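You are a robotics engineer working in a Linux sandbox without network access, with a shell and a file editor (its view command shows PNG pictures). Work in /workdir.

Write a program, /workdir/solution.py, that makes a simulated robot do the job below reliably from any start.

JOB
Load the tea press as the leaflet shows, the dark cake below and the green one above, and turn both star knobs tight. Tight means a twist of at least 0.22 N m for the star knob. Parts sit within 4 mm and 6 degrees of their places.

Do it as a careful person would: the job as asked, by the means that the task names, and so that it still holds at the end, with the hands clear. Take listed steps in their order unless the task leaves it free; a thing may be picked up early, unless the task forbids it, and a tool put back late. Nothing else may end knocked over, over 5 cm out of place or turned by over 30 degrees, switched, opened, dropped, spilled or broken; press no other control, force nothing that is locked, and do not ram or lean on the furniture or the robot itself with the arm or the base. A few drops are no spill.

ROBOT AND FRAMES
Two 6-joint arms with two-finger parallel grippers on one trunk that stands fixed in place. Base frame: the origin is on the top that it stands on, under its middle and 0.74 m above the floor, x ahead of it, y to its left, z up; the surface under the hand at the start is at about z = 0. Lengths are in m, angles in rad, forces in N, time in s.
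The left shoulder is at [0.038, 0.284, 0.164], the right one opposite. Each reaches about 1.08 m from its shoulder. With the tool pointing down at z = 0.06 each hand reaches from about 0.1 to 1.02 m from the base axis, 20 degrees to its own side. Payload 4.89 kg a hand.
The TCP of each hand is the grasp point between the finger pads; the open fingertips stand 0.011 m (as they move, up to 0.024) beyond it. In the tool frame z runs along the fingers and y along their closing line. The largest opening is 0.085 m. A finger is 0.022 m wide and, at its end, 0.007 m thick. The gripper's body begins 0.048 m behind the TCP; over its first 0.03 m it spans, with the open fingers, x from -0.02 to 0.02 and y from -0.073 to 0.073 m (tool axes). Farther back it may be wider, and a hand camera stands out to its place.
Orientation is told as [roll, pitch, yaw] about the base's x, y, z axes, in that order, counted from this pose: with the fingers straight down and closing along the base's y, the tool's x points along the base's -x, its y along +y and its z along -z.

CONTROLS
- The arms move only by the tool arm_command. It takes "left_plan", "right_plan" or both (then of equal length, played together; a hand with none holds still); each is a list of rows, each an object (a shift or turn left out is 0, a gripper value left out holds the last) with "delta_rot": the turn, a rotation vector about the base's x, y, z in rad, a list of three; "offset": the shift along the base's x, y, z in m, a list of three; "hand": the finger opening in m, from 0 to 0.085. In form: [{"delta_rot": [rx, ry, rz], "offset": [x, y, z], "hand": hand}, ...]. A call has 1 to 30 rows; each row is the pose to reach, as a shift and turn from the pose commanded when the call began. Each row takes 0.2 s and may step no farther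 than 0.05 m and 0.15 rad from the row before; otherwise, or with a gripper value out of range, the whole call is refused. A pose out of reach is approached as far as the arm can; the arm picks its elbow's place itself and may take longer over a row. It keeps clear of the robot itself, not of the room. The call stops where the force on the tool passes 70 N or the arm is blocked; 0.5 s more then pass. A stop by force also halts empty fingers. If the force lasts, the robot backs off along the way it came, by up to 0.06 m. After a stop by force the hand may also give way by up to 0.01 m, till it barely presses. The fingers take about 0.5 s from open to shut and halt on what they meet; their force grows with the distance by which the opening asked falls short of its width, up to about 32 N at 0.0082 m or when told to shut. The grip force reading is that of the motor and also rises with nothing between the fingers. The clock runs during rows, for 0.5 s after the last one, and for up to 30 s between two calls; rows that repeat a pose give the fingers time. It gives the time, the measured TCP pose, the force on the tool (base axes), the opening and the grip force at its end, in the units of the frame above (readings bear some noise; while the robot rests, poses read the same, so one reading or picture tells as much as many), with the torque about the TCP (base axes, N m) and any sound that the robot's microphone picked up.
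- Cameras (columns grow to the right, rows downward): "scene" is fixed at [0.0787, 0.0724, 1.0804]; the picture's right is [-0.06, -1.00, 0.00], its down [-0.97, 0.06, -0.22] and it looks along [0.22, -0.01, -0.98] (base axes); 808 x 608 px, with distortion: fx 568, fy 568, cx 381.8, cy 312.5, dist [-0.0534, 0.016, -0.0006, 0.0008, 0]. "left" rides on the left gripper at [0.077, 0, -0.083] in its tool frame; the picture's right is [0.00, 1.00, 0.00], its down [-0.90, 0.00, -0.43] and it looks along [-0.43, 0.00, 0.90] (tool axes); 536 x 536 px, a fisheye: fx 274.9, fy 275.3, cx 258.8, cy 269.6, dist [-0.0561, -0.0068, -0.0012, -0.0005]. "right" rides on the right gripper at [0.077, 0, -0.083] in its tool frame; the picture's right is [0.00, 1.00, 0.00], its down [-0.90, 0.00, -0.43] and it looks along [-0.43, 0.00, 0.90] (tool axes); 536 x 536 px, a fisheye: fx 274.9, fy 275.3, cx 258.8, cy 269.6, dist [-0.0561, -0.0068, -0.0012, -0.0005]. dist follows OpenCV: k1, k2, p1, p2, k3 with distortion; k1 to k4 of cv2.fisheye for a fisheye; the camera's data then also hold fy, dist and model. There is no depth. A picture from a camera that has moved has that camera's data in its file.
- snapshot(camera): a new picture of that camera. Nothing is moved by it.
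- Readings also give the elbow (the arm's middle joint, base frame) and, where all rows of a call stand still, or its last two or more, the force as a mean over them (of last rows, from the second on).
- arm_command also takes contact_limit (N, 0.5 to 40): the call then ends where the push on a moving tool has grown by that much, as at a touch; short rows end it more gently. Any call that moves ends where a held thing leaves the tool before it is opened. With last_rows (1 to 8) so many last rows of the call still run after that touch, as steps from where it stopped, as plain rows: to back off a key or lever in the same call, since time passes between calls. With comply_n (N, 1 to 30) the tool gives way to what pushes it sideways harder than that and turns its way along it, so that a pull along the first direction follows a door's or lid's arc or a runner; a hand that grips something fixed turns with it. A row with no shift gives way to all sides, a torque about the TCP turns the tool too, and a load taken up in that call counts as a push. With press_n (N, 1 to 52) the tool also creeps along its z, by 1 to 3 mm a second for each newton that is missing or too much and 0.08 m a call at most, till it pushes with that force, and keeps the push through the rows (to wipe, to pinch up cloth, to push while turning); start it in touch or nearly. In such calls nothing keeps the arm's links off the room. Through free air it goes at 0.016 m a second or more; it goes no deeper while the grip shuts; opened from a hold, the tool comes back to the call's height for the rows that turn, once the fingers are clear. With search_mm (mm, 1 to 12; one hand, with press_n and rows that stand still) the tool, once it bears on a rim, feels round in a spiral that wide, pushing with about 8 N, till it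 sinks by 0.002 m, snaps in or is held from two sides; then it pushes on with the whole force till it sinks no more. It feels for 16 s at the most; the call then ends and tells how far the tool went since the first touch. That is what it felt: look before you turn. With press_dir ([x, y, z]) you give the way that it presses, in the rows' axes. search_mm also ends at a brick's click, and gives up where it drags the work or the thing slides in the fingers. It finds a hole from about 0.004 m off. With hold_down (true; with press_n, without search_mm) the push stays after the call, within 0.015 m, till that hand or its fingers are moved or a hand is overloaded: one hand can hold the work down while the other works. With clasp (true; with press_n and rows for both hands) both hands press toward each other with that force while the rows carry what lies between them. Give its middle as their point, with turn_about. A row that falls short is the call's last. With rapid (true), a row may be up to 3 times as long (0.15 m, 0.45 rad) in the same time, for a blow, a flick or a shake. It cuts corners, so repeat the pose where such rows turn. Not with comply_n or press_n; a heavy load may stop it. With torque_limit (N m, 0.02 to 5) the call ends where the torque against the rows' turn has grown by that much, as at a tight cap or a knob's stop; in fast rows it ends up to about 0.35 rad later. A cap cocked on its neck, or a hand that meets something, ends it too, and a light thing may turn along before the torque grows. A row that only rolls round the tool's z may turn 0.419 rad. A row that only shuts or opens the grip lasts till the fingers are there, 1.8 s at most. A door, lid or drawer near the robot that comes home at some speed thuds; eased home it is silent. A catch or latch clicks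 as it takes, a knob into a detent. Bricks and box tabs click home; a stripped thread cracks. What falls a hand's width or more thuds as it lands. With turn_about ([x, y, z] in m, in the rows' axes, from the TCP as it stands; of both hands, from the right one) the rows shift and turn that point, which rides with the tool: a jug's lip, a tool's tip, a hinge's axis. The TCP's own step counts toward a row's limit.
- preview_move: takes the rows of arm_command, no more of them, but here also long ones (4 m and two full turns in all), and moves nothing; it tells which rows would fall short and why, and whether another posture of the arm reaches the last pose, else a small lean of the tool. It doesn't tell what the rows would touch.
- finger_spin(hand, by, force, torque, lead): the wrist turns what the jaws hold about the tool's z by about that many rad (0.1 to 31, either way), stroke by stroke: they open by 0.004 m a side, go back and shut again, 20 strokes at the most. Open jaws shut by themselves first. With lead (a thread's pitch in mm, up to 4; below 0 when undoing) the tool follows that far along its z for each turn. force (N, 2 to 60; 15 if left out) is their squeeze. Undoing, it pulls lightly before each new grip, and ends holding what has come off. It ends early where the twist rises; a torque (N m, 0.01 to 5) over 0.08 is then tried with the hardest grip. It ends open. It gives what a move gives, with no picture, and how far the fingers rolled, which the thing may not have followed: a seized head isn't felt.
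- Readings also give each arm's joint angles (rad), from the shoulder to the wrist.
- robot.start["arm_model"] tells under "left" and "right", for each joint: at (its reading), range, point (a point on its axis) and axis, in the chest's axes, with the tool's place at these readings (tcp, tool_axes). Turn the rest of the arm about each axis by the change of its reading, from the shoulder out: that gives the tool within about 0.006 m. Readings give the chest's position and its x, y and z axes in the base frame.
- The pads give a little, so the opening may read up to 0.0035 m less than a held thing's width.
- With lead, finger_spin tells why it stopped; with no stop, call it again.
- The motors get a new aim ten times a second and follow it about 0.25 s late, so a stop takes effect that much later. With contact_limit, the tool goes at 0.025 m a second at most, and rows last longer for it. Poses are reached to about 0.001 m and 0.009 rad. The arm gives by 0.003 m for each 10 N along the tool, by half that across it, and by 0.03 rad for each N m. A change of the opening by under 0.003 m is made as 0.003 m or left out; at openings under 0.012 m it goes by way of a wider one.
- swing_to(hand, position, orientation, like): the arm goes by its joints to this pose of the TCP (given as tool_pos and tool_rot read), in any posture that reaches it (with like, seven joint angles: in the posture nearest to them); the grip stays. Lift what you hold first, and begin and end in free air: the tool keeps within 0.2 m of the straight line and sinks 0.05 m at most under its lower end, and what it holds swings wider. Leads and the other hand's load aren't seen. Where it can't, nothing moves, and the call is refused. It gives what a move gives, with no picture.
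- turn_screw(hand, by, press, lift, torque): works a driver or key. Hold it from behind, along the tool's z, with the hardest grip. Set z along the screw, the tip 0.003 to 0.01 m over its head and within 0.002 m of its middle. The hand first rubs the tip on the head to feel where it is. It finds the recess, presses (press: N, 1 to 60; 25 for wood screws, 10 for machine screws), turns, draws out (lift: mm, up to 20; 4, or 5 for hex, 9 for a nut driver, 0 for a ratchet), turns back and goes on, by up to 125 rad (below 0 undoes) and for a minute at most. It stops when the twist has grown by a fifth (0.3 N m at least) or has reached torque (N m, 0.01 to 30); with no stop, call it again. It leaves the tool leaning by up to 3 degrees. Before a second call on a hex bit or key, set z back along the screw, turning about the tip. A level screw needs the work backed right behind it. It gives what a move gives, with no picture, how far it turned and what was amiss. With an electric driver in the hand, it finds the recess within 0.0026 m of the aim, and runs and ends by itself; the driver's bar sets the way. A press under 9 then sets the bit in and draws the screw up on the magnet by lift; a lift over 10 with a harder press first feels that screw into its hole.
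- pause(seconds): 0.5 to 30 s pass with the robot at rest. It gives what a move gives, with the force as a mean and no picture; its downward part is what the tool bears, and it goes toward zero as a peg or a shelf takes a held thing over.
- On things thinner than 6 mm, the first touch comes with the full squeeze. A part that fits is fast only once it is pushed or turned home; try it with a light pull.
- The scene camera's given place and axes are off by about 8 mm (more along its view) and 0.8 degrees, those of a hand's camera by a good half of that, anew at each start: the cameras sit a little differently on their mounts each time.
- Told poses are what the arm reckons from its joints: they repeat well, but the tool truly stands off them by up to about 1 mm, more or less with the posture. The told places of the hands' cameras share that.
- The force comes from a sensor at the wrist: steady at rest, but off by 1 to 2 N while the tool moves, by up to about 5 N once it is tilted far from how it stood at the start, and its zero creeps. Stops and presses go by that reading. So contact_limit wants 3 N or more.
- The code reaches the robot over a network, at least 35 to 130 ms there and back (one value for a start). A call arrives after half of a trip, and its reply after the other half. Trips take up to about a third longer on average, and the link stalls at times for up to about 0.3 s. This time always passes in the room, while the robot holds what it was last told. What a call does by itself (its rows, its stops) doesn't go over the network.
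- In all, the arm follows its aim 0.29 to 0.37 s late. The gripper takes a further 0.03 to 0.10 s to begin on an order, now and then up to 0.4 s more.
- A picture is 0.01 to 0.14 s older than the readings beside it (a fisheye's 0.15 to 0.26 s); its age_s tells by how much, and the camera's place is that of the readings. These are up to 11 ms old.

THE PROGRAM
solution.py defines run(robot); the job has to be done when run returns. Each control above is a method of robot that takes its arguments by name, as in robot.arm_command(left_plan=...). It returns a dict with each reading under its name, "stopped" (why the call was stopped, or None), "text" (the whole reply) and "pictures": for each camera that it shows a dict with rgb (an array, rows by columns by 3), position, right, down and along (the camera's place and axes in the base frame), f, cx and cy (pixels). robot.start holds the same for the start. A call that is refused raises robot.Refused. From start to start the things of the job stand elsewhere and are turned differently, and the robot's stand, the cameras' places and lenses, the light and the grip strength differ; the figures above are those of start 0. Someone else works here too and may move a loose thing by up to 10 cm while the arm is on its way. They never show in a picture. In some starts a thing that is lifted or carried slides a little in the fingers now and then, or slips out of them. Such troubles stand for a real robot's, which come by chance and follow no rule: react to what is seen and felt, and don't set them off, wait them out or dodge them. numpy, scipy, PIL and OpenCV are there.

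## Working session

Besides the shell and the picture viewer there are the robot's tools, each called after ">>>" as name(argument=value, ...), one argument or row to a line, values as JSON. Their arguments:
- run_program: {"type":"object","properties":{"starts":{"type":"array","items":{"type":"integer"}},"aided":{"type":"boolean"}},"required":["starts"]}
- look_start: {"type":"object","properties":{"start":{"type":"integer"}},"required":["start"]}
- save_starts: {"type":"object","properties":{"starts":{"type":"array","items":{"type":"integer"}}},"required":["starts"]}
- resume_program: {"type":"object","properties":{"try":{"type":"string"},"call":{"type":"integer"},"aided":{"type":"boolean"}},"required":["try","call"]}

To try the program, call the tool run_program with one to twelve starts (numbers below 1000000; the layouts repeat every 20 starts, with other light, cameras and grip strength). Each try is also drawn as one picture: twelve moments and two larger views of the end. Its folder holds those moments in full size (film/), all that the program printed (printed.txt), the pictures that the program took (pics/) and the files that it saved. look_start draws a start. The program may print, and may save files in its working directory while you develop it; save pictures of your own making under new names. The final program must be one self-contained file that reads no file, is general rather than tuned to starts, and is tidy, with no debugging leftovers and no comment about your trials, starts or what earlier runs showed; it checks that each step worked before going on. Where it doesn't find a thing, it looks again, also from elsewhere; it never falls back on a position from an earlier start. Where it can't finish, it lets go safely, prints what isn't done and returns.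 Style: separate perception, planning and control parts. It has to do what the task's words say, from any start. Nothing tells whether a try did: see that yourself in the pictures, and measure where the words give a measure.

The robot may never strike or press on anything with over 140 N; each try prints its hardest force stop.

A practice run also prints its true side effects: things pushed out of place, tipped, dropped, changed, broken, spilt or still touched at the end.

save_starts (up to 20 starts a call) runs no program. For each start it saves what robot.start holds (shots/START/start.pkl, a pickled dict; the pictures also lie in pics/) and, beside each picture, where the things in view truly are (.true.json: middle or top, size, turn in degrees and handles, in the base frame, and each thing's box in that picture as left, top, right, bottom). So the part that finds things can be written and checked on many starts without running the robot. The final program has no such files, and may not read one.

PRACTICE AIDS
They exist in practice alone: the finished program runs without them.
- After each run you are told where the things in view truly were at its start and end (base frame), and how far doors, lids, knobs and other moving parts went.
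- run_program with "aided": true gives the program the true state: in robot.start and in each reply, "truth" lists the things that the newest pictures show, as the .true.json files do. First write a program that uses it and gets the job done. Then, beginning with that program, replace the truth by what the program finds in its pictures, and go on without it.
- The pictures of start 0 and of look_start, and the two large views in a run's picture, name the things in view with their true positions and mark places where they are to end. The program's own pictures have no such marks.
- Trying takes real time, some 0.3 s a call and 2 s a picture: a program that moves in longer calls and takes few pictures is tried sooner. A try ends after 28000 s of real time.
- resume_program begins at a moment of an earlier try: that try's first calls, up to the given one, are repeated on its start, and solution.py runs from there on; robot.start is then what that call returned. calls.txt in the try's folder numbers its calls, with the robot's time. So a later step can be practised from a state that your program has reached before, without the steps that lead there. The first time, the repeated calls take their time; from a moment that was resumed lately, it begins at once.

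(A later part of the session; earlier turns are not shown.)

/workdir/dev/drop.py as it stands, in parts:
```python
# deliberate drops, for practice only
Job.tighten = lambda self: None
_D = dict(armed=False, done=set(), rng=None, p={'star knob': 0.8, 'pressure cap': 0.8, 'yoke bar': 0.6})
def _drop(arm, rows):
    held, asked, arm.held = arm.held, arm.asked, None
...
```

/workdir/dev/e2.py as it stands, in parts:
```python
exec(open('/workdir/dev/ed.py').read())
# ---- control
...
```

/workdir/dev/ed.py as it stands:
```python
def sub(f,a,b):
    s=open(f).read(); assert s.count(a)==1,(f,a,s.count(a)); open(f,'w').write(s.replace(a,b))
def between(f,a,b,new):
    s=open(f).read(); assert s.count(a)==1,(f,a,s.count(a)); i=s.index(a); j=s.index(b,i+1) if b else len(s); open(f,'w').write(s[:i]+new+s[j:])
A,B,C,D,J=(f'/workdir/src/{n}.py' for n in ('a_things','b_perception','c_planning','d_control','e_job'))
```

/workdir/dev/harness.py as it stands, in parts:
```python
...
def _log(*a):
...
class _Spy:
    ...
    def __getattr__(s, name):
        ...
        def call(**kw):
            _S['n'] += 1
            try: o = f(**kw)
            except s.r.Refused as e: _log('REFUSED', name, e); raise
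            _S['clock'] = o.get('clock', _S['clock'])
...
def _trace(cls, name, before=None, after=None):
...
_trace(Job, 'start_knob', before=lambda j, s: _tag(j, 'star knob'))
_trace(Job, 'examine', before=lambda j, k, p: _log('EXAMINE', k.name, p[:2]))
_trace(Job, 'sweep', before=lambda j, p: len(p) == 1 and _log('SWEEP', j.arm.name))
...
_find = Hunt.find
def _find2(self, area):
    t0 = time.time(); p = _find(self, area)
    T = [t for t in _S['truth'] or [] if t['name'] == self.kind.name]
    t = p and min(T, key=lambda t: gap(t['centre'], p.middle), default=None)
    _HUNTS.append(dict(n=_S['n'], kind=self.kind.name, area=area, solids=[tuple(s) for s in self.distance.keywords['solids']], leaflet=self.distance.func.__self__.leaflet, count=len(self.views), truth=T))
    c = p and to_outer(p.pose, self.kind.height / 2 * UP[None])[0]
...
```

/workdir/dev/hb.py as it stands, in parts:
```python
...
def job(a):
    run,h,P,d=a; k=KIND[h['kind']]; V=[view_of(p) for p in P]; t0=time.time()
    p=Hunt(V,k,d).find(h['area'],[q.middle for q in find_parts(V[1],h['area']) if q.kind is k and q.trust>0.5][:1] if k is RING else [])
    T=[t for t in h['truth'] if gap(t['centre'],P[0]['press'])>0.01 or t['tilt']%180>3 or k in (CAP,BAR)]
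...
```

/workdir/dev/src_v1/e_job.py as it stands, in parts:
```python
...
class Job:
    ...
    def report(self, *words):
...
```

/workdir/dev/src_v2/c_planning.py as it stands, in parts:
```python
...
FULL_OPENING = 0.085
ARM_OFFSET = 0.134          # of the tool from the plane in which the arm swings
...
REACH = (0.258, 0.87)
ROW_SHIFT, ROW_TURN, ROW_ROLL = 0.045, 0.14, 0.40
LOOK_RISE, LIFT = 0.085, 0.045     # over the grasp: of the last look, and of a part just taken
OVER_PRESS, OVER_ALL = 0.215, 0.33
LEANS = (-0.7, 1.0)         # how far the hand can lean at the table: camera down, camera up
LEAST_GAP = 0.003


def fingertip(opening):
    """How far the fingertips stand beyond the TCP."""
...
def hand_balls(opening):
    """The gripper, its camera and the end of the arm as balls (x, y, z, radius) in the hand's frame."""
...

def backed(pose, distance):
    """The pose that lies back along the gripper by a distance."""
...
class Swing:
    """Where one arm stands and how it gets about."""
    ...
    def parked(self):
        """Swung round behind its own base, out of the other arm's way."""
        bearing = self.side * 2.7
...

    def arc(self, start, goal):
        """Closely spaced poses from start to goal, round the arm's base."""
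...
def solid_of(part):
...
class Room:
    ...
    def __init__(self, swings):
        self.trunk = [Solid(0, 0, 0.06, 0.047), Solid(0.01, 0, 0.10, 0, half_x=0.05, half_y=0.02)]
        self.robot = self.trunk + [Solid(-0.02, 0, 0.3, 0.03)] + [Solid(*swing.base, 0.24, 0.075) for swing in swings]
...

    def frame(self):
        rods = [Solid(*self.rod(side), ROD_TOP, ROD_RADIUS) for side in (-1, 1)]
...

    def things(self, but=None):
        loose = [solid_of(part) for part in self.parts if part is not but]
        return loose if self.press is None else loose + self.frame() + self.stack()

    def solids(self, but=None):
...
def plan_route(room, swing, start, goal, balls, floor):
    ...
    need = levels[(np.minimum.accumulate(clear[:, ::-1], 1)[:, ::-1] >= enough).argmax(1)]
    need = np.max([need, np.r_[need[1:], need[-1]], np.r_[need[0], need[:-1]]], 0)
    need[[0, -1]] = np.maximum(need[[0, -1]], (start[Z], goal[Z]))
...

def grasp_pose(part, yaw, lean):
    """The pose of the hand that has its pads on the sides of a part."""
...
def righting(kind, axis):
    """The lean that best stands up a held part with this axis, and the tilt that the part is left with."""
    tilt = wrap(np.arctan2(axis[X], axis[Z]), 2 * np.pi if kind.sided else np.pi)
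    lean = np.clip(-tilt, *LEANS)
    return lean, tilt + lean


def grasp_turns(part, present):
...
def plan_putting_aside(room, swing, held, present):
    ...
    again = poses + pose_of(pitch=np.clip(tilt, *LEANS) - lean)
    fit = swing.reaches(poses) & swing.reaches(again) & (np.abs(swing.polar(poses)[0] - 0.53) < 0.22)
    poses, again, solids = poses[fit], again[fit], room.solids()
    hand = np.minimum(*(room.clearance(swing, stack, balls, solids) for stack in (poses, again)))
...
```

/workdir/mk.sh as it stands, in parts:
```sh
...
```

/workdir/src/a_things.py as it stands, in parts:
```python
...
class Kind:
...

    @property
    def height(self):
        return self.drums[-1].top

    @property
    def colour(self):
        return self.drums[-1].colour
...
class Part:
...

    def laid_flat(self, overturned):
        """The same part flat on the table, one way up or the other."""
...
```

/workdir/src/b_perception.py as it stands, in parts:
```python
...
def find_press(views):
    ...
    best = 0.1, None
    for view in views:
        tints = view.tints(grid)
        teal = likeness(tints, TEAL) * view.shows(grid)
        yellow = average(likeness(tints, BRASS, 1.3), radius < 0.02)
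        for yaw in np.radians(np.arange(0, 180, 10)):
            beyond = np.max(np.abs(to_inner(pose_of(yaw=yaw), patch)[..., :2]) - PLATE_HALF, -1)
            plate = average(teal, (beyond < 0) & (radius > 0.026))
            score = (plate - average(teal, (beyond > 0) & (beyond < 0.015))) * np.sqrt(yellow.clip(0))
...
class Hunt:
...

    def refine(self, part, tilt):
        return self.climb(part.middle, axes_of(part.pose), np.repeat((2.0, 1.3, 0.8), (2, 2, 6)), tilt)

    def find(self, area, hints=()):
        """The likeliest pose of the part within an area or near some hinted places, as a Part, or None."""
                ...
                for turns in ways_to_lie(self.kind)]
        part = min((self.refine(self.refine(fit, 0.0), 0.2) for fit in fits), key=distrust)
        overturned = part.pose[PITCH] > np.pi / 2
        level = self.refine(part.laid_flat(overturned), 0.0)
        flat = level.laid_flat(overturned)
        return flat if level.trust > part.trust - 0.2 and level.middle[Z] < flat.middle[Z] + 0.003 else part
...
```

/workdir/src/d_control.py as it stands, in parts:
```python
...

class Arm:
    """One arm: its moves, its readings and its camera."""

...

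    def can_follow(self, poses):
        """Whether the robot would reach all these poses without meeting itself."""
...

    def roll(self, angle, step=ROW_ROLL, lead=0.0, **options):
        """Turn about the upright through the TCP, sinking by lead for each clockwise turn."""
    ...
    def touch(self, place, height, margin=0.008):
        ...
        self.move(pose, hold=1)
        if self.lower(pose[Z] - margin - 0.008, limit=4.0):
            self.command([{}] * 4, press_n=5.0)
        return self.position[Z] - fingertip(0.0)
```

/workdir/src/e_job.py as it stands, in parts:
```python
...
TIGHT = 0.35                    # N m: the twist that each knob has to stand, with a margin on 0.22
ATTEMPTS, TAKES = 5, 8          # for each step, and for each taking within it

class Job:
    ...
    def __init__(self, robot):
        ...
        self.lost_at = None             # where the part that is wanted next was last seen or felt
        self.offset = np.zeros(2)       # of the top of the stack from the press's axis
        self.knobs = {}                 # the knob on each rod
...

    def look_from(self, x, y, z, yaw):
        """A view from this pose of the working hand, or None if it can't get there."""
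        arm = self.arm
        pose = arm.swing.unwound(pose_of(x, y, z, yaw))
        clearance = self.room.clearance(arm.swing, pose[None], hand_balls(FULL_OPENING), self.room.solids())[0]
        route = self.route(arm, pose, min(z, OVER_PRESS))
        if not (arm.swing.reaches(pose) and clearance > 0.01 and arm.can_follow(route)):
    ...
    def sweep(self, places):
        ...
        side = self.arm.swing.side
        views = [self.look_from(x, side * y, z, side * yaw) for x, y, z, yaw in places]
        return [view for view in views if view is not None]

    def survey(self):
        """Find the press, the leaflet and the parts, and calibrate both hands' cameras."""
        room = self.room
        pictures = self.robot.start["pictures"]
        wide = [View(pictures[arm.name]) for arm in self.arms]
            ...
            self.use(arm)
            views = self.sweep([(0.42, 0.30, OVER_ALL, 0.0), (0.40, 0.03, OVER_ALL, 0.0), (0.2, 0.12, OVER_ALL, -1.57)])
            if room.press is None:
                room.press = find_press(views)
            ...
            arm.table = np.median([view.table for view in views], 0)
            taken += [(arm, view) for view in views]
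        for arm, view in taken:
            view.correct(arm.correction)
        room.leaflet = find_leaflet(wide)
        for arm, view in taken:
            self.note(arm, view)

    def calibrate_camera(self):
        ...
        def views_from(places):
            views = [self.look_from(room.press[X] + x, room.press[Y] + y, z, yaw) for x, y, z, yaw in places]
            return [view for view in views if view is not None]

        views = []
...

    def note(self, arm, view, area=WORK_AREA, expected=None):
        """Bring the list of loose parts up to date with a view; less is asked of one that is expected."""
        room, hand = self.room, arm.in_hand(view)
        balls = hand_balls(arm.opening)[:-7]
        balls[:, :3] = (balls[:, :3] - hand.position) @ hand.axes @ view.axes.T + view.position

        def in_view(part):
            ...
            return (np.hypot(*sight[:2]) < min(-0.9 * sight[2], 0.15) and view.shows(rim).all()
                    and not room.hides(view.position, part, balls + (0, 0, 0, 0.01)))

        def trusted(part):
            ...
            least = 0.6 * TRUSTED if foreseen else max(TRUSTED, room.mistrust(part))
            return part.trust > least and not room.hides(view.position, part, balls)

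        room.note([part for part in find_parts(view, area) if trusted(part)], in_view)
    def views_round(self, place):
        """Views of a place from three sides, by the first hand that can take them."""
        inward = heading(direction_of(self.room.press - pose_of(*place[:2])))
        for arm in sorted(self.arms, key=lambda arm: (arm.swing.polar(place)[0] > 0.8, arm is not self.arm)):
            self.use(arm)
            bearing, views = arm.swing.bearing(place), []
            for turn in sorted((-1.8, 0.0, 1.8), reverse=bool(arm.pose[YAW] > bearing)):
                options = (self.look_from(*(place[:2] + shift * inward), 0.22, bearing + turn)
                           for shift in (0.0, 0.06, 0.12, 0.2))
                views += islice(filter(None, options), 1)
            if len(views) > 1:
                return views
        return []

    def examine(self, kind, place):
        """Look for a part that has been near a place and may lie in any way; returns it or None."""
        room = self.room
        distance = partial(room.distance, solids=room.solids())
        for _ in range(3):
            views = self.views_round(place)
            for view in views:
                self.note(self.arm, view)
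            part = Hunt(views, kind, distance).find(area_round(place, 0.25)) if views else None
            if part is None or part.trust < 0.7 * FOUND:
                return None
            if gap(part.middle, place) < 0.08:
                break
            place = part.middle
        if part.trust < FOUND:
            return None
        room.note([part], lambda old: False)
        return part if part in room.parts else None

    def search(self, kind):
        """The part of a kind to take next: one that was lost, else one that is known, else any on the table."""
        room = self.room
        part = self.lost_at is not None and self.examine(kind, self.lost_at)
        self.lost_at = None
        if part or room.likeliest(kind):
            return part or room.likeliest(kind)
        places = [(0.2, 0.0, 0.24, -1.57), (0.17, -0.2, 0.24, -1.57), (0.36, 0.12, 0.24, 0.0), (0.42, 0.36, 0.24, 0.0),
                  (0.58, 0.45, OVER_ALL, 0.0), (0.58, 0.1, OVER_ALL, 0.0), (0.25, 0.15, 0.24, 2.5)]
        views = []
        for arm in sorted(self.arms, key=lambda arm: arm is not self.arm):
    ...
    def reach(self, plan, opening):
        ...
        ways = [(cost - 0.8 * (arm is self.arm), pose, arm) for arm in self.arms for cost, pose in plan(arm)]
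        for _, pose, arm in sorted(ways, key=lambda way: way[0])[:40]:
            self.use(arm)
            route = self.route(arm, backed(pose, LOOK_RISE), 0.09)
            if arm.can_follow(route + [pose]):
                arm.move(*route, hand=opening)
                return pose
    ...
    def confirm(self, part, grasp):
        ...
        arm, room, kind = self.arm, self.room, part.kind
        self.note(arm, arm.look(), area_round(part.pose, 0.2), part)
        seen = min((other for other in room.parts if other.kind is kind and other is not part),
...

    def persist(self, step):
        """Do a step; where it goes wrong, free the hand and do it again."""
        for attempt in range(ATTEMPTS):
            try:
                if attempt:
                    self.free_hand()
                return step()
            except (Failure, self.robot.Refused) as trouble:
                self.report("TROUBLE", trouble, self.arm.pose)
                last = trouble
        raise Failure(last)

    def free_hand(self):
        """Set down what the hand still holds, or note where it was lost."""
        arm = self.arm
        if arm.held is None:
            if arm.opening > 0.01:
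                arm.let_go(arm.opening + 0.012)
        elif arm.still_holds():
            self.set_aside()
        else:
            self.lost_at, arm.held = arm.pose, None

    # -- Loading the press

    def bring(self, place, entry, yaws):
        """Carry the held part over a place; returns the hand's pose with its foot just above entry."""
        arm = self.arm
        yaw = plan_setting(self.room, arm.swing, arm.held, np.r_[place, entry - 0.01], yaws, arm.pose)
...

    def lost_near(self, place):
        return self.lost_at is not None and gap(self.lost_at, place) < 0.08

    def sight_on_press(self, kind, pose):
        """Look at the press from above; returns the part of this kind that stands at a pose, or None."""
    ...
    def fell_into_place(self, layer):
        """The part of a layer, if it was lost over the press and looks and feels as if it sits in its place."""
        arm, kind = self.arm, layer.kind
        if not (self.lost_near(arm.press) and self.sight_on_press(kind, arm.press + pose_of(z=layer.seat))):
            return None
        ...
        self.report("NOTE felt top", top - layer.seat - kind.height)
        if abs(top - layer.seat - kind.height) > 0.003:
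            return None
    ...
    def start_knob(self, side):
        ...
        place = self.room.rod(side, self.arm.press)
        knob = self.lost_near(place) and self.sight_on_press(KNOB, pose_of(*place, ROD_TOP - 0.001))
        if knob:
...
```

View /workdir/dev/a.png

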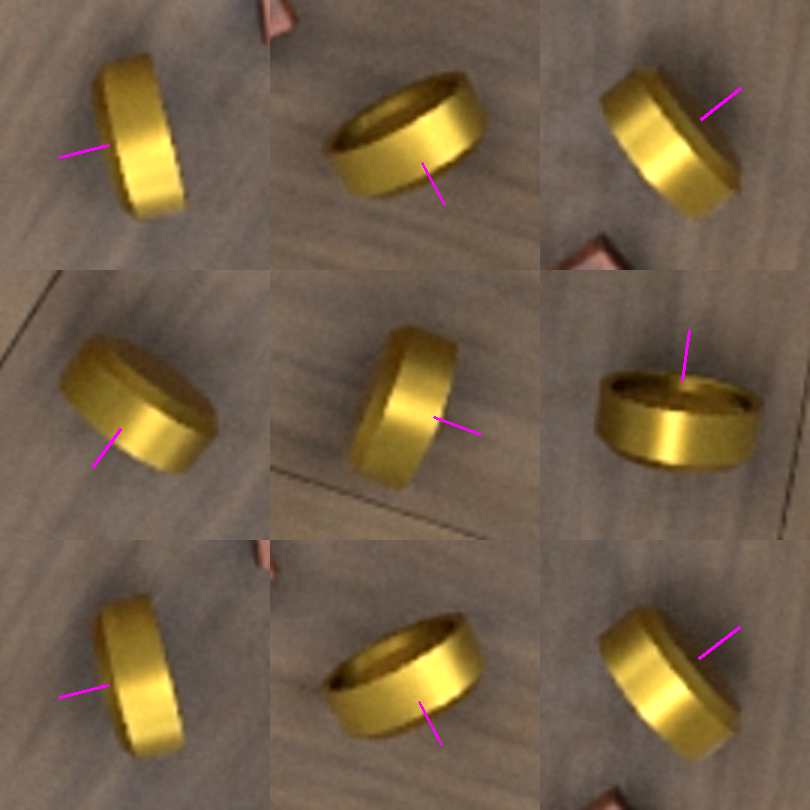

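```bash
cd /workdir; cat > dev/e3.py <<'E'
exec(open('/workdir/dev/ed.py').read())
between(B,'''    def refine(self, part, tilt):''','''    def find(self, area''','''    def refine(self, middle, turn, tilt=0.2):
        blurs = np.repeat((2.0, 1.3, 0.8), (2, 2, 5))
        part = self.climb(middle, turn, blurs)
        return self.climb(part.middle, axes_of(part.pose), blurs, tilt) if tilt else part

''')
sub(B,'''        part = min((self.refine(self.refine(fit, 0.0), 0.2) for fit in fits), key=distrust)
''','''        part = min((self.refine(fit.middle, axes_of(fit.pose)) for fit in fits), key=distrust)
        if self.kind.sided:
            part = min(part, self.refine(part.middle, axes_of(part.pose) * (1, -1, -1)), key=distrust)
''')
sub(B,'''        level = self.refine(part.laid_flat(overturned), 0.0)
''','''        flat = part.laid_flat(overturned)
        level = self.refine(flat.middle, axes_of(flat.pose), tilt=0.0)
''')
# ---- planning
sub(C,'''OVER_PRESS, OVER_ALL = 0.215, 0.33
''','''OVER_PRESS, OVER_ALL, OVER_ROOM = 0.215, 0.33, 0.40
''')
sub(C,'''LEAST_GAP = 0.003
''','''ON_ITS_SIDE = 1.62          # the tilt at which a part that is let go comes to rest on its rim
LEAST_GAP = 0.003
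CAMERA = np.array([-0.077, 0.0, 0.083])     # in the hand's frame
''')
between(C,'''        """Swung round behind its own base''','''    def arc(''','''        """Swung round behind its own base with the upper arm upright, out of the other arm's way."""
        bearing = self.side * 2.7
        place = self.base + 0.50 * heading(bearing) - self.side * ARM_OFFSET * heading(bearing + np.pi / 2)
        return pose_of(*place, OVER_ROOM, bearing)

''')
sub(C,"Solid(0.01, 0, 0.10, 0, half_x=0.05, half_y=0.02)]","Solid(0.01, 0, 0.10, 0, half_x=0.05, half_y=0.02, bottom=0.06)]")
sub(C,'''    need = np.max([need, np.r_''','''    low, high = np.transpose(WORK_AREA)
    need[np.any((poses[:, :2] < low) | (poses[:, :2] > high), 1)] = OVER_ROOM
    need = np.max([need, np.r_''')
sub(C,'''def grasp_pose(part, yaw, lean):''','''def plan_views(room, swing, place, turn):
    """Poses of the hand that show a place from the side that a turn of the wrist gives, the best first."""
    best = pose_of(*place[:2], OVER_PRESS, swing.bearing(place) + turn)
    shifts = product(*[np.arange(-5, 6) * 0.04] * 2, [0.0], np.arange(8) * np.pi / 4, [0.0], [0.0])
    poses = np.array([swing.unwound(best + shift) for shift in shifts])
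    poses = poses[swing.reaches(poses) & (np.abs(poses[:, Y]) < WORK_AREA[Y][1])]
    cameras, spot = to_outer(poses, CAMERA[None])[:, 0], np.r_[place[:2], 0.03]
    ahead, aside, _ = np.einsum("ni,nij->jn", spot - cameras, axes_of(poses))
    sights = spot + np.linspace(0.1, 1, 20)[:, None, None] * (cameras - spot)
    fit = ((np.abs(ahead - 0.04) < 0.14) & (np.abs(aside) < 0.2)
           & (room.clearance(swing, poses, hand_balls(FULL_OPENING), room.solids()) > 0.015))
    cost = (np.linalg.norm(cameras - to_outer(best, CAMERA[None]), axis=1) + 0.03 * np.abs(poses[:, YAW] - best[YAW])
            + 0.1 * (room.distance(sights, room.robot).min(0) < 0.01))
    return poses[fit][np.argsort(cost[fit])[:40:4]]


def plan_escapes(room, swing, start, balls):
    """Poses above the hand and to its sides that it gets to without coming nearer to anything."""
    height = max(0.04, OVER_PRESS - start[Z])
    for far, angle in [(0.0, 0.0)] + list(product((0.05, 0.12), np.arange(8) * np.pi / 4)):
        way = np.linspace(start, start + pose_of(*far * heading(angle), height), 10)
        clearance = room.clearance(swing, way, balls, room.solids())
        if not far or clearance.min() >= min(clearance[0], 0.01):
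            yield way[-1]


def grasp_pose(part, yaw, lean):''')
sub(C,'''    """The lean that best stands up a held part with this axis, and the tilt that the part is left with."""''',
 '''    """The lean that stands up a held part with this axis, or else lays it on its side, and the tilt that is left."""''')
sub(C,'''    lean = np.clip(-tilt, *LEANS)
''','''    lean = np.clip(-tilt, *LEANS)
    if abs(tilt + lean) > 0.9:
        lean = np.clip(np.sign(tilt) * ON_ITS_SIDE - tilt, *LEANS)
''')
sub(C,'''    fit = swing.reaches(poses) & swing.reaches(again) & (np.abs(swing.polar(poses)[0] - 0.53) < 0.22)
''','''    fit = np.all([swing.reaches(stack) & (np.abs(swing.polar(swing.wrist(stack))[0] - 0.55) < 0.2)
                  for stack in (poses, again)], 0)
''')
# ---- control
between(D,'''    def can_follow(self, poses):''','''    def roll(''','''    def can_follow(self, poses, margin=0.0):
        """Whether the robot would get through these poses, and a margin round the last, without meeting itself."""
        round_last = [poses[-1] + pose_of(*margin * heading(k * np.pi / 2), 3 * margin * (k % 2)) for k in range(4)]
        rows = self.rows(list(poses) + round_last)
        rows = rows[:-5:1 + len(rows) // 25] + rows[-5:]
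        return "fall short" not in self.robot.preview_move(**{f"{self.name}_plan": rows})["text"]

''')
sub(D,'''        return self.position[Z] - fingertip(0.0)
''','''        return self.position[Z] - fingertip(0.0)
''')
# ---- job
sub(J,'''    def look_from(self, x, y, z, yaw):
        """A view from this pose of the working hand, or None if it can't get there."""
        arm = self.arm
        pose = arm.swing.unwound(pose_of(x, y, z, yaw))
''','''    def look_from(self, pose):
        """A view from this pose of the working hand, or None if it can't get there."""
        arm = self.arm
        pose = arm.swing.unwound(pose)
''')
sub(J,"self.route(arm, pose, min(z, OVER_PRESS))","self.route(arm, pose, min(pose[Z], OVER_PRESS))")
sub(J,'''        views = [self.look_from(x, side * y, z, side * yaw) for x, y, z, yaw in places]
        return [view for view in views if view is not None]
''','''        return list(filter(None, (self.look_from(pose_of(x, side * y, z, side * yaw)) for x, y, z, yaw in places)))
''')
sub(J,'''            views = [self.look_from(room.press[X] + x, room.press[Y] + y, z, yaw) for x, y, z, yaw in places]
            return [view for view in views if view is not None]
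''','''            return list(filter(None, (self.look_from(pose_of(*room.press[:2]) + pose_of(*place)) for place in places)))
''')
sub(J,'''            views = self.sweep([(0.42, 0.30, OVER_ALL, 0.0), (0.40, 0.03, OVER_ALL, 0.0), (0.2, 0.12, OVER_ALL, -1.57)])
''','''            views = self.sweep([(0.42, 0.3, OVER_ALL, 0.0), (0.4, 0.03, OVER_ALL, 0.0), (0.2, 0.12, OVER_ALL, -1.57)])
''')
sub(J,'''            taken += [(arm, view) for view in views]
        for arm, view in taken:
            view.correct(arm.correction)
        room.leaflet = find_leaflet(wide)
        for arm, view in taken:
            self.note(arm, view)
''','''            for view in views:
                view.correct(arm.correction)
            taken += views
        room.leaflet = find_leaflet(wide)
        for view in taken:
            self.note(view)
''')
sub(J,'''    def note(self, arm, view, area=WORK_AREA, expected=None):''','''    def note(self, view, area=WORK_AREA, expected=None):''')
sub(J,'''        room, hand = self.room, arm.in_hand(view)
        balls = hand_balls(arm.opening)[:-7]
        balls[:, :3] = (balls[:, :3] - hand.position) @ hand.axes @ view.axes.T + view.position
''','''        room = self.room
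''')
sub(J,"not room.hides(view.position, part, balls + (0, 0, 0, 0.01)))","not room.hides(view.position, part, view.fingers + (0, 0, 0, 0.01)))")
sub(J,"not room.hides(view.position, part, balls)\n","not room.hides(view.position, part, view.fingers)\n")
between(J,'''        inward = heading(direction_of''','''    def search(self, kind):''','''        for arm in sorted(self.arms, key=lambda arm: (arm.swing.polar(place)[0] > 0.8, arm is not self.arm)):
            turns = sorted((-1.8, 0.0, 1.8), reverse=bool(arm.pose[YAW] > arm.swing.bearing(place)))
            plans = [plan_views(self.room, arm.swing, place, turn) for turn in turns]
            if all(len(poses) for poses in plans):
                self.use(arm)
                views = [view for poses in plans for view in islice(filter(None, map(self.look_from, poses)), 1)]
                if len(views) > 1:
                    return views
        return []

    def identify(self, kind, views, place, known):
        """The part of a kind, other than the known ones, that the views show round a place; or None."""
        room = self.room
        for view in views:
            self.note(view)
        fresh = [part for part in room.parts if part.kind is kind
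                 and all(old.kind is not kind or gap(old.pose, part.pose) > 0.02 for old in known)]
        part = next((part for part in fresh if stands_in(views, part)), None)
        if part is None:
            hints = [part.middle for part in fresh[:2]]
            if gap(place, room.press) < 0.1:
                hints.append(np.r_[room.press[:2], room.stack()[0].top + kind.waist])
            solids = room.robot + room.fixed() + [solid_of(old) for old in known]
            part = Hunt(views, kind, partial(room.distance, solids=solids)).find(area_round(place, 0.25), hints)
        if kind is CAP and part is not None and part.flat:
            return part.laid_flat(cap_overturned(views, part))
        return part

    def examine(self, kind, place):
        """Look for a part that has been near a place and may lie in any way; returns it or None."""
        known, found = list(self.room.parts), None
        for _ in range(3):
            views = self.views_round(place)
            part = self.identify(kind, views, place, known) if views else None
            if part is None or part.trust < 0.7 * FOUND:
                break
            found = part
            if gap(part.middle, place) < 0.08 or (part.upright and part.trust > 0.7 and kind is not CAP):
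                break
            place = part.middle
        if found is None or found.trust < FOUND:
            return None
        self.room.note([found], lambda old: False)
        return found if found in self.room.parts else None

''')
sub(J,"                self.note(arm, view)\n","                self.note(view)\n")
sub(J,"self.note(arm, arm.look(), ","self.note(arm.look(), ")
sub(J,'''        for _, pose, arm in sorted(ways, key=lambda way: way[0])[:40]:
''','''        for margin, (_, pose, arm) in product((0.02, 0.0), sorted(ways, key=lambda way: way[0])[:25]):
''')
sub(J,'''            if arm.can_follow(route + [pose]):
                arm.move(*route, hand=opening)''','''            if arm.can_follow(route + [pose], margin):
                arm.move(*route, hand=opening)''')
sub(J,'''            if arm.can_follow(route + [pose]):
                break''','''            if arm.can_follow(route + [pose], 0.02):
                break''')
sub(C,'''    def things(self, but=None):
        loose = [solid_of(part) for part in self.parts if part is not but]
        return loose if self.press is None else loose + self.frame() + self.stack()
''','''    def things(self, but=None):
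        return self.fixed() + [solid_of(part) for part in self.parts if part is not but]
''')
between(C,'''    def frame(self):''','''    def things(''','''    def fixed(self):
        """The press with what is in it."""
        if self.press is None:
            return []
        rods = [Solid(*self.rod(side), ROD_TOP, ROD_RADIUS) for side in (-1, 1)]
        return rods + [Solid(*self.press[:2], PLATE_TOP, 0, self.press[YAW], *PLATE_HALF)] + self.stack()

''')
sub(A,'''    def laid_flat(''','''    @property
    def flat(self):
        """Whether it lies level on the bare table, one way up or the other."""
        return self.upright or (self.pose[Z], self.pose[PITCH]) == (self.kind.height, np.pi)

    def laid_flat(''')
between(J,'''    def persist(self, step):''','''    # -- Loading the press''','''    def persist(self, step):
        """Do a step; where it goes wrong, free the hand and do it again."""
        for attempt in range(ATTEMPTS):
            self.troubled = attempt > 0
            try:
                if self.troubled:
                    self.free_hand()
                return step()
            except (Failure, self.robot.Refused) as trouble:
                self.report("TROUBLE", trouble, self.arm.pose)
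                last = trouble
        raise Failure(last)

    def free_hand(self):
        """Set down what the hand still holds, or note where it was lost."""
        arm = self.arm
        if arm.held is not None and not arm.still_holds():
            self.lost_at, arm.held = arm.pose, None
        elif arm.held is None and arm.opening > 0.01:
            arm.let_go(arm.opening + 0.012)
        escapes = plan_escapes(self.room, arm.swing, arm.aimed(), self.balls(arm))
        for pose in islice((pose for pose in escapes if arm.can_follow([pose])), 1):
            if gap(pose, arm.aimed()) > 0.01:
                arm.move(pose, hold=0)
        if arm.held is not None:
            self.set_aside()

''')
sub(J,'''        self.offset = np.zeros(2) ''','''        self.troubled = False           # whether the present step has gone wrong before
        self.offset = np.zeros(2) ''')
between(J,'''    def lost_near(self, place):''','''    def sight_on_press''','')
sub(J,'''        if not (self.lost_near(arm.press) and self.sight_on_press(kind, arm.press + pose_of(z=layer.seat))):''',
'''        if not (self.troubled and self.sight_on_press(kind, arm.press + pose_of(z=layer.seat))):''')
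sub(J,'''        """The part of a layer, if it was lost over the press and looks and feels as if it sits in its place."""''',
'''        """The part of a layer, if after a mishap it looks and feels as if it sits in its place."""''')
sub(J,"knob = self.lost_near(place) and self.sight_on_press(","knob = self.troubled and self.sight_on_press(")
sub(J,"ATTEMPTS, TAKES = 5, 8 ","ATTEMPTS, TAKES = 6, 8 ")
E
python3 dev/e3.py; ./mk.sh dev; grep -h "felt top\|\] touch" runs/0{19,2?}_*/log.txt | cut -c1-70 | head -30;  grep -h "\] seated" runs/0{19,2?}_*/log.txt | awk '{print $NF}' | sort -n | awk '{a[NR]=$1} END{print NR,a[1],a[2],a[3],a[4],a[5],a[6],a[7],a[8],a[9],a[10],a[12],a[15],a[20],a[30],a[int(NR/2)]}'
```

```text
[371 692] touch 0.1389 0.1404 0.142 [([0.365, 0.049, 0.131], -90.0, 0)
[376 699] touch 0.1389 0.1405 0.142 [([0.365, 0.049, 0.131], -90.0, 0)
[336 584] touch 0.1392 0.141 0.142 [([0.315, 0.049, 0.131], 90.0, 0), 
[341 590] touch 0.1392 0.1414 0.142 [([0.315, 0.049, 0.131], 90.0, 0),
[89 150] NOTE felt top -0.0009 
[150 246] NOTE felt top 0.0024 
[447 783] NOTE felt top -0.0017 
203 0.0 0.0 0.0007 0.0394 0.1194 0.1304 0.1458 0.1716 0.7214 0.7588 0.7622 0.7826 0.7919 0.8142 0.8944
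```

```bash
cd /workdir; cat > dev/e3.py <<'E'
exec(open('/workdir/dev/ed.py').read())
sub(J,"(part.upright and part.trust > 0.7 and kind is not CAP)","(part.upright and not kind.sided)")
sub(J,"if abs(top - layer.seat - kind.height) > 0.003:","if abs(top - layer.seat - kind.height) > 0.002:")
sub(D,'''        if self.lower(pose[Z] - margin - 0.008, limit=4.0):
            self.command([{}] * 4, press_n=5.0)
        return self.position[Z] - fingertip(0.0)
''','''        if self.lower(pose[Z] - margin - 0.008, limit=4.0):
            self.command([{}] * 4, press_n=4.0)
        return self.position[Z] - fingertip(0.0) + 4.0 * GIVE
''')
sub(D,"press_n=4.0)\n        return self.position[Z] - fingertip(0.0) + 4.0 * GIVE","press_n=5.0)\n        return self.position[Z] - fingertip(0.0) + 5.0 * GIVE")
sub(D,'''class Arm:
''','''GIVE = 0.00025      # m for each N along the tool, which the readings don't show


class Arm:
''')
H='/workdir/dev/harness.py'
sub(H,"            _S['n'] += 1\n","            _S['n'] += 1\n            if _S['clock'] > _S.get('cap', 1500): raise RuntimeError('time cap')\n")
sub(H,"def _find2(self, area):\n    t0 = time.time(); p = _find(self, area)","def _find2(self, area, hints=()):\n    t0 = time.time(); p = _find(self, area, hints)")
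sub(H,"area=area, solids","area=area, hints=hints, solids")
sub(H,"_trace(Job, 'examine', before=lambda j, k, p: _log('EXAMINE', k.name, p[:2]))","""_trace(Job, 'examine', before=lambda j, k, p: _log('EXAMINE', k.name, p[:2]), after=lambda j, r, k, p: _log('NOTE examined', r and f"{r.middle.round(3)} tilt {np.degrees(r.pose[PITCH]):.0f} t{r.trust:.2f}", [(t['centre'], t['tilt']) for t in _S['truth'] or [] if t['name'] == k.name and (r is None or gap(t['centre'], r.middle) < 0.05)]))""")
sub('dev/drop.py',"Job.tighten = lambda self: None\n","Job.tighten = lambda self: None\n_S['cap'] = 950\n")
sub('dev/hb.py',"[q.middle for q in find_parts(V[1],h['area']) if q.kind is k and q.trust>0.5][:1] if k is RING else []","h.get('hints',[])")
E
python3 dev/e3.py; ./mk.sh dev dev/drop.py; cat > dev/t21.py <<'E'
exec(open('/workdir/dev/lib.py').read())
np.set_printoptions(precision=3)
sw=[Swing((0.06,0.42)),Swing((0.06,-0.42))]; room=Room(sw); room.press=pose_of(0.33,0,0,1.57); room.leaflet=pose_of(0.52,0.1)
for place in ((0.237,-0.53),(0.3,0.1),(0.06,0.03),(0.15,-0.35),(0.6,-0.5),(0.48,0.1),(0,0.25)):
    for s in sw:
        t=time.time(); R=[plan_views(room,s,np.array(place),turn) for turn in (-1.8,0,1.8)]
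        print(place,int(s.side),[(len(r),to_outer(r[0],CAMERA[None])[0,:2].round(2).tolist(),round(r[0][3],1)) if len(r) else 0 for r in R],'%.1fs'%(time.time()-t))
s=sw[0]; r=plan_route(room,s,s.parked(),s.unwound(pose_of(0.3,0.3,0.12,0)),hand_balls(0.085),0.09); print(np.array(r)[::3,:4])
print(list(plan_escapes(room,s,pose_of(0.2,0.2,0.03,0,0.5),hand_balls(0.06)))[:3])
E
python3 dev/t21.py | sed 's/np.float64//g'
```

```text
(0.237, -0.53) 1 [(10, [0.3, -0.46], (-3.8)), (10, [0.2, -0.43], (0.3)), (10, [0.17, -0.45], (0.6))] 0.1s
(0.237, -0.53) -1 [(10, [0.33, -0.51], (-2.3)), (10, [0.25, -0.5], (-1.3)), (10, [0.16, -0.59], (-0.2))] 0.1s
(0.3, 0.1) 1 [(10, [0.36, 0.15], (-2.4)), (10, [0.24, 0.14], (-0.6)), (10, [0.27, 0.03], (1.2))] 0.1s
(0.3, 0.1) -1 [(10, [0.25, 0.16], (-0.9)), (10, [0.25, 0.04], (0.9)), (10, [0.37, 0.07], (2.7))] 0.2s
(0.06, 0.03) 1 [(10, [0.15, 0.05], (-2.2)), (10, [0.03, 0.1], (-0.4)), (10, [-0.04, 0.07], (0.6))] 0.1s
(0.06, 0.03) -1 [(10, [0.03, 0.07], (-0.5)), (10, [0.08, 0.04], (1.3)), (10, [0.18, 0.02], (3.1))] 0.2s
(0.15, -0.35) 1 [(10, [0.23, -0.31], (-3.1)), (10, [0.12, -0.27], (-0.5)), (10, [0.12, -0.35], (0.5))] 0.1s
(0.15, -0.35) -1 [(10, [0.24, -0.32], (-0.4)), (10, [0.13, -0.24], (0.7)), (10, [0.22, -0.33], (0.9))] 0.1s
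(0.6, -0.5) 1 [(2, [0.55, -0.37], (-3.5)), (2, [0.47, -0.42], (1.4)), (2, [0.49, -0.42], (1.7))] 0.1s
(0.6, -0.5) -1 [(10, [0.65, -0.44], (-2.2)), (10, [0.53, -0.47], (-0.4)), (10, [0.59, -0.58], (1.4))] 0.1s
(0.48, 0.1) 1 [(10, [0.52, 0.16], (-2.2)), (10, [0.41, 0.13], (-0.4)), (10, [0.47, 0.02], (1.4))] 0.2s
(0.48, 0.1) -1 [(10, [0.45, 0.17], (-1.1)), (10, [0.42, 0.05], (0.7)), (10, [0.54, 0.05], (2.5))] 0.1s
(0, 0.25) 1 [(10, [0.03, 0.19], (-2.9)), (10, [-0.08, 0.24], (-1.1)), (10, [-0.05, 0.19], (-0.8))] 0.1s
(0, 0.25) -1 [(10, [-0.07, 0.28], (-0.3)), (10, [-0.01, 0.17], (1.5)), (10, [0.08, 0.26], (3.3))] 0.1s
[[-0.335  0.755  0.4    2.7  ]
 [-0.251  0.813  0.4    2.516]
 [-0.16   0.851  0.4    2.332]
 [-0.066  0.869  0.4    2.148]
 [ 0.026  0.868  0.4    1.964]
 [ 0.113  0.849  0.4    1.78 ]
 [ 0.191  0.815  0.4    1.595]
 [ 0.257  0.766  0.4    1.411]
 [ 0.31   0.708  0.4    1.227]
 [ 0.349  0.643  0.4    1.043]
 [ 0.372  0.574  0.372  0.859]
 [ 0.379  0.506  0.288  0.675]
 [ 0.373  0.44   0.204  0.491]
 [ 0.354  0.38   0.12   0.307]
 [ 0.324  0.329  0.09   0.123]
 [ 0.3    0.3    0.12   0.   ]]
[array([0.2  , 0.2  , 0.215, 0.   , 0.5  , 0.   ]), array([0.25 , 0.2  , 0.215, 0.   , 0.5  , 0.   ]), array([0.235, 0.235, 0.215, 0.   , 0.5  , 0.   ])]
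```

```bash
cd /workdir; cat > dev/e3.py <<'E'
exec(open('/workdir/dev/ed.py').read())
sub(C,"poses = poses[swing.reaches(poses) & (np.abs(poses[:, Y]) < WORK_AREA[Y][1])]","poses = poses[swing.reaches(poses) & within(poses, HAND_AREA)]")
sub(C,'''    low, high = np.transpose(WORK_AREA)
    need[np.any((poses[:, :2] < low) | (poses[:, :2] > high), 1)] = OVER_ROOM
''','''    need[~within(poses, WORK_AREA)] = OVER_ROOM
''')
sub(C,'''def backed(pose, distance):''','''def within(places, area):
    low, high = np.transpose(area)
    return np.all((low < places[..., :2]) & (places[..., :2] < high), -1)


def backed(pose, distance):''')
sub(C,'''ROW_SHIFT, ROW_TURN''','''HAND_AREA = ((-0.10, 0.62), (-0.60, 0.60))      # where the hand may go for a look
ROW_SHIFT, ROW_TURN''')
E
python3 dev/e3.py; ./mk.sh dev dev/drop.py
```

```text
(no output)
```

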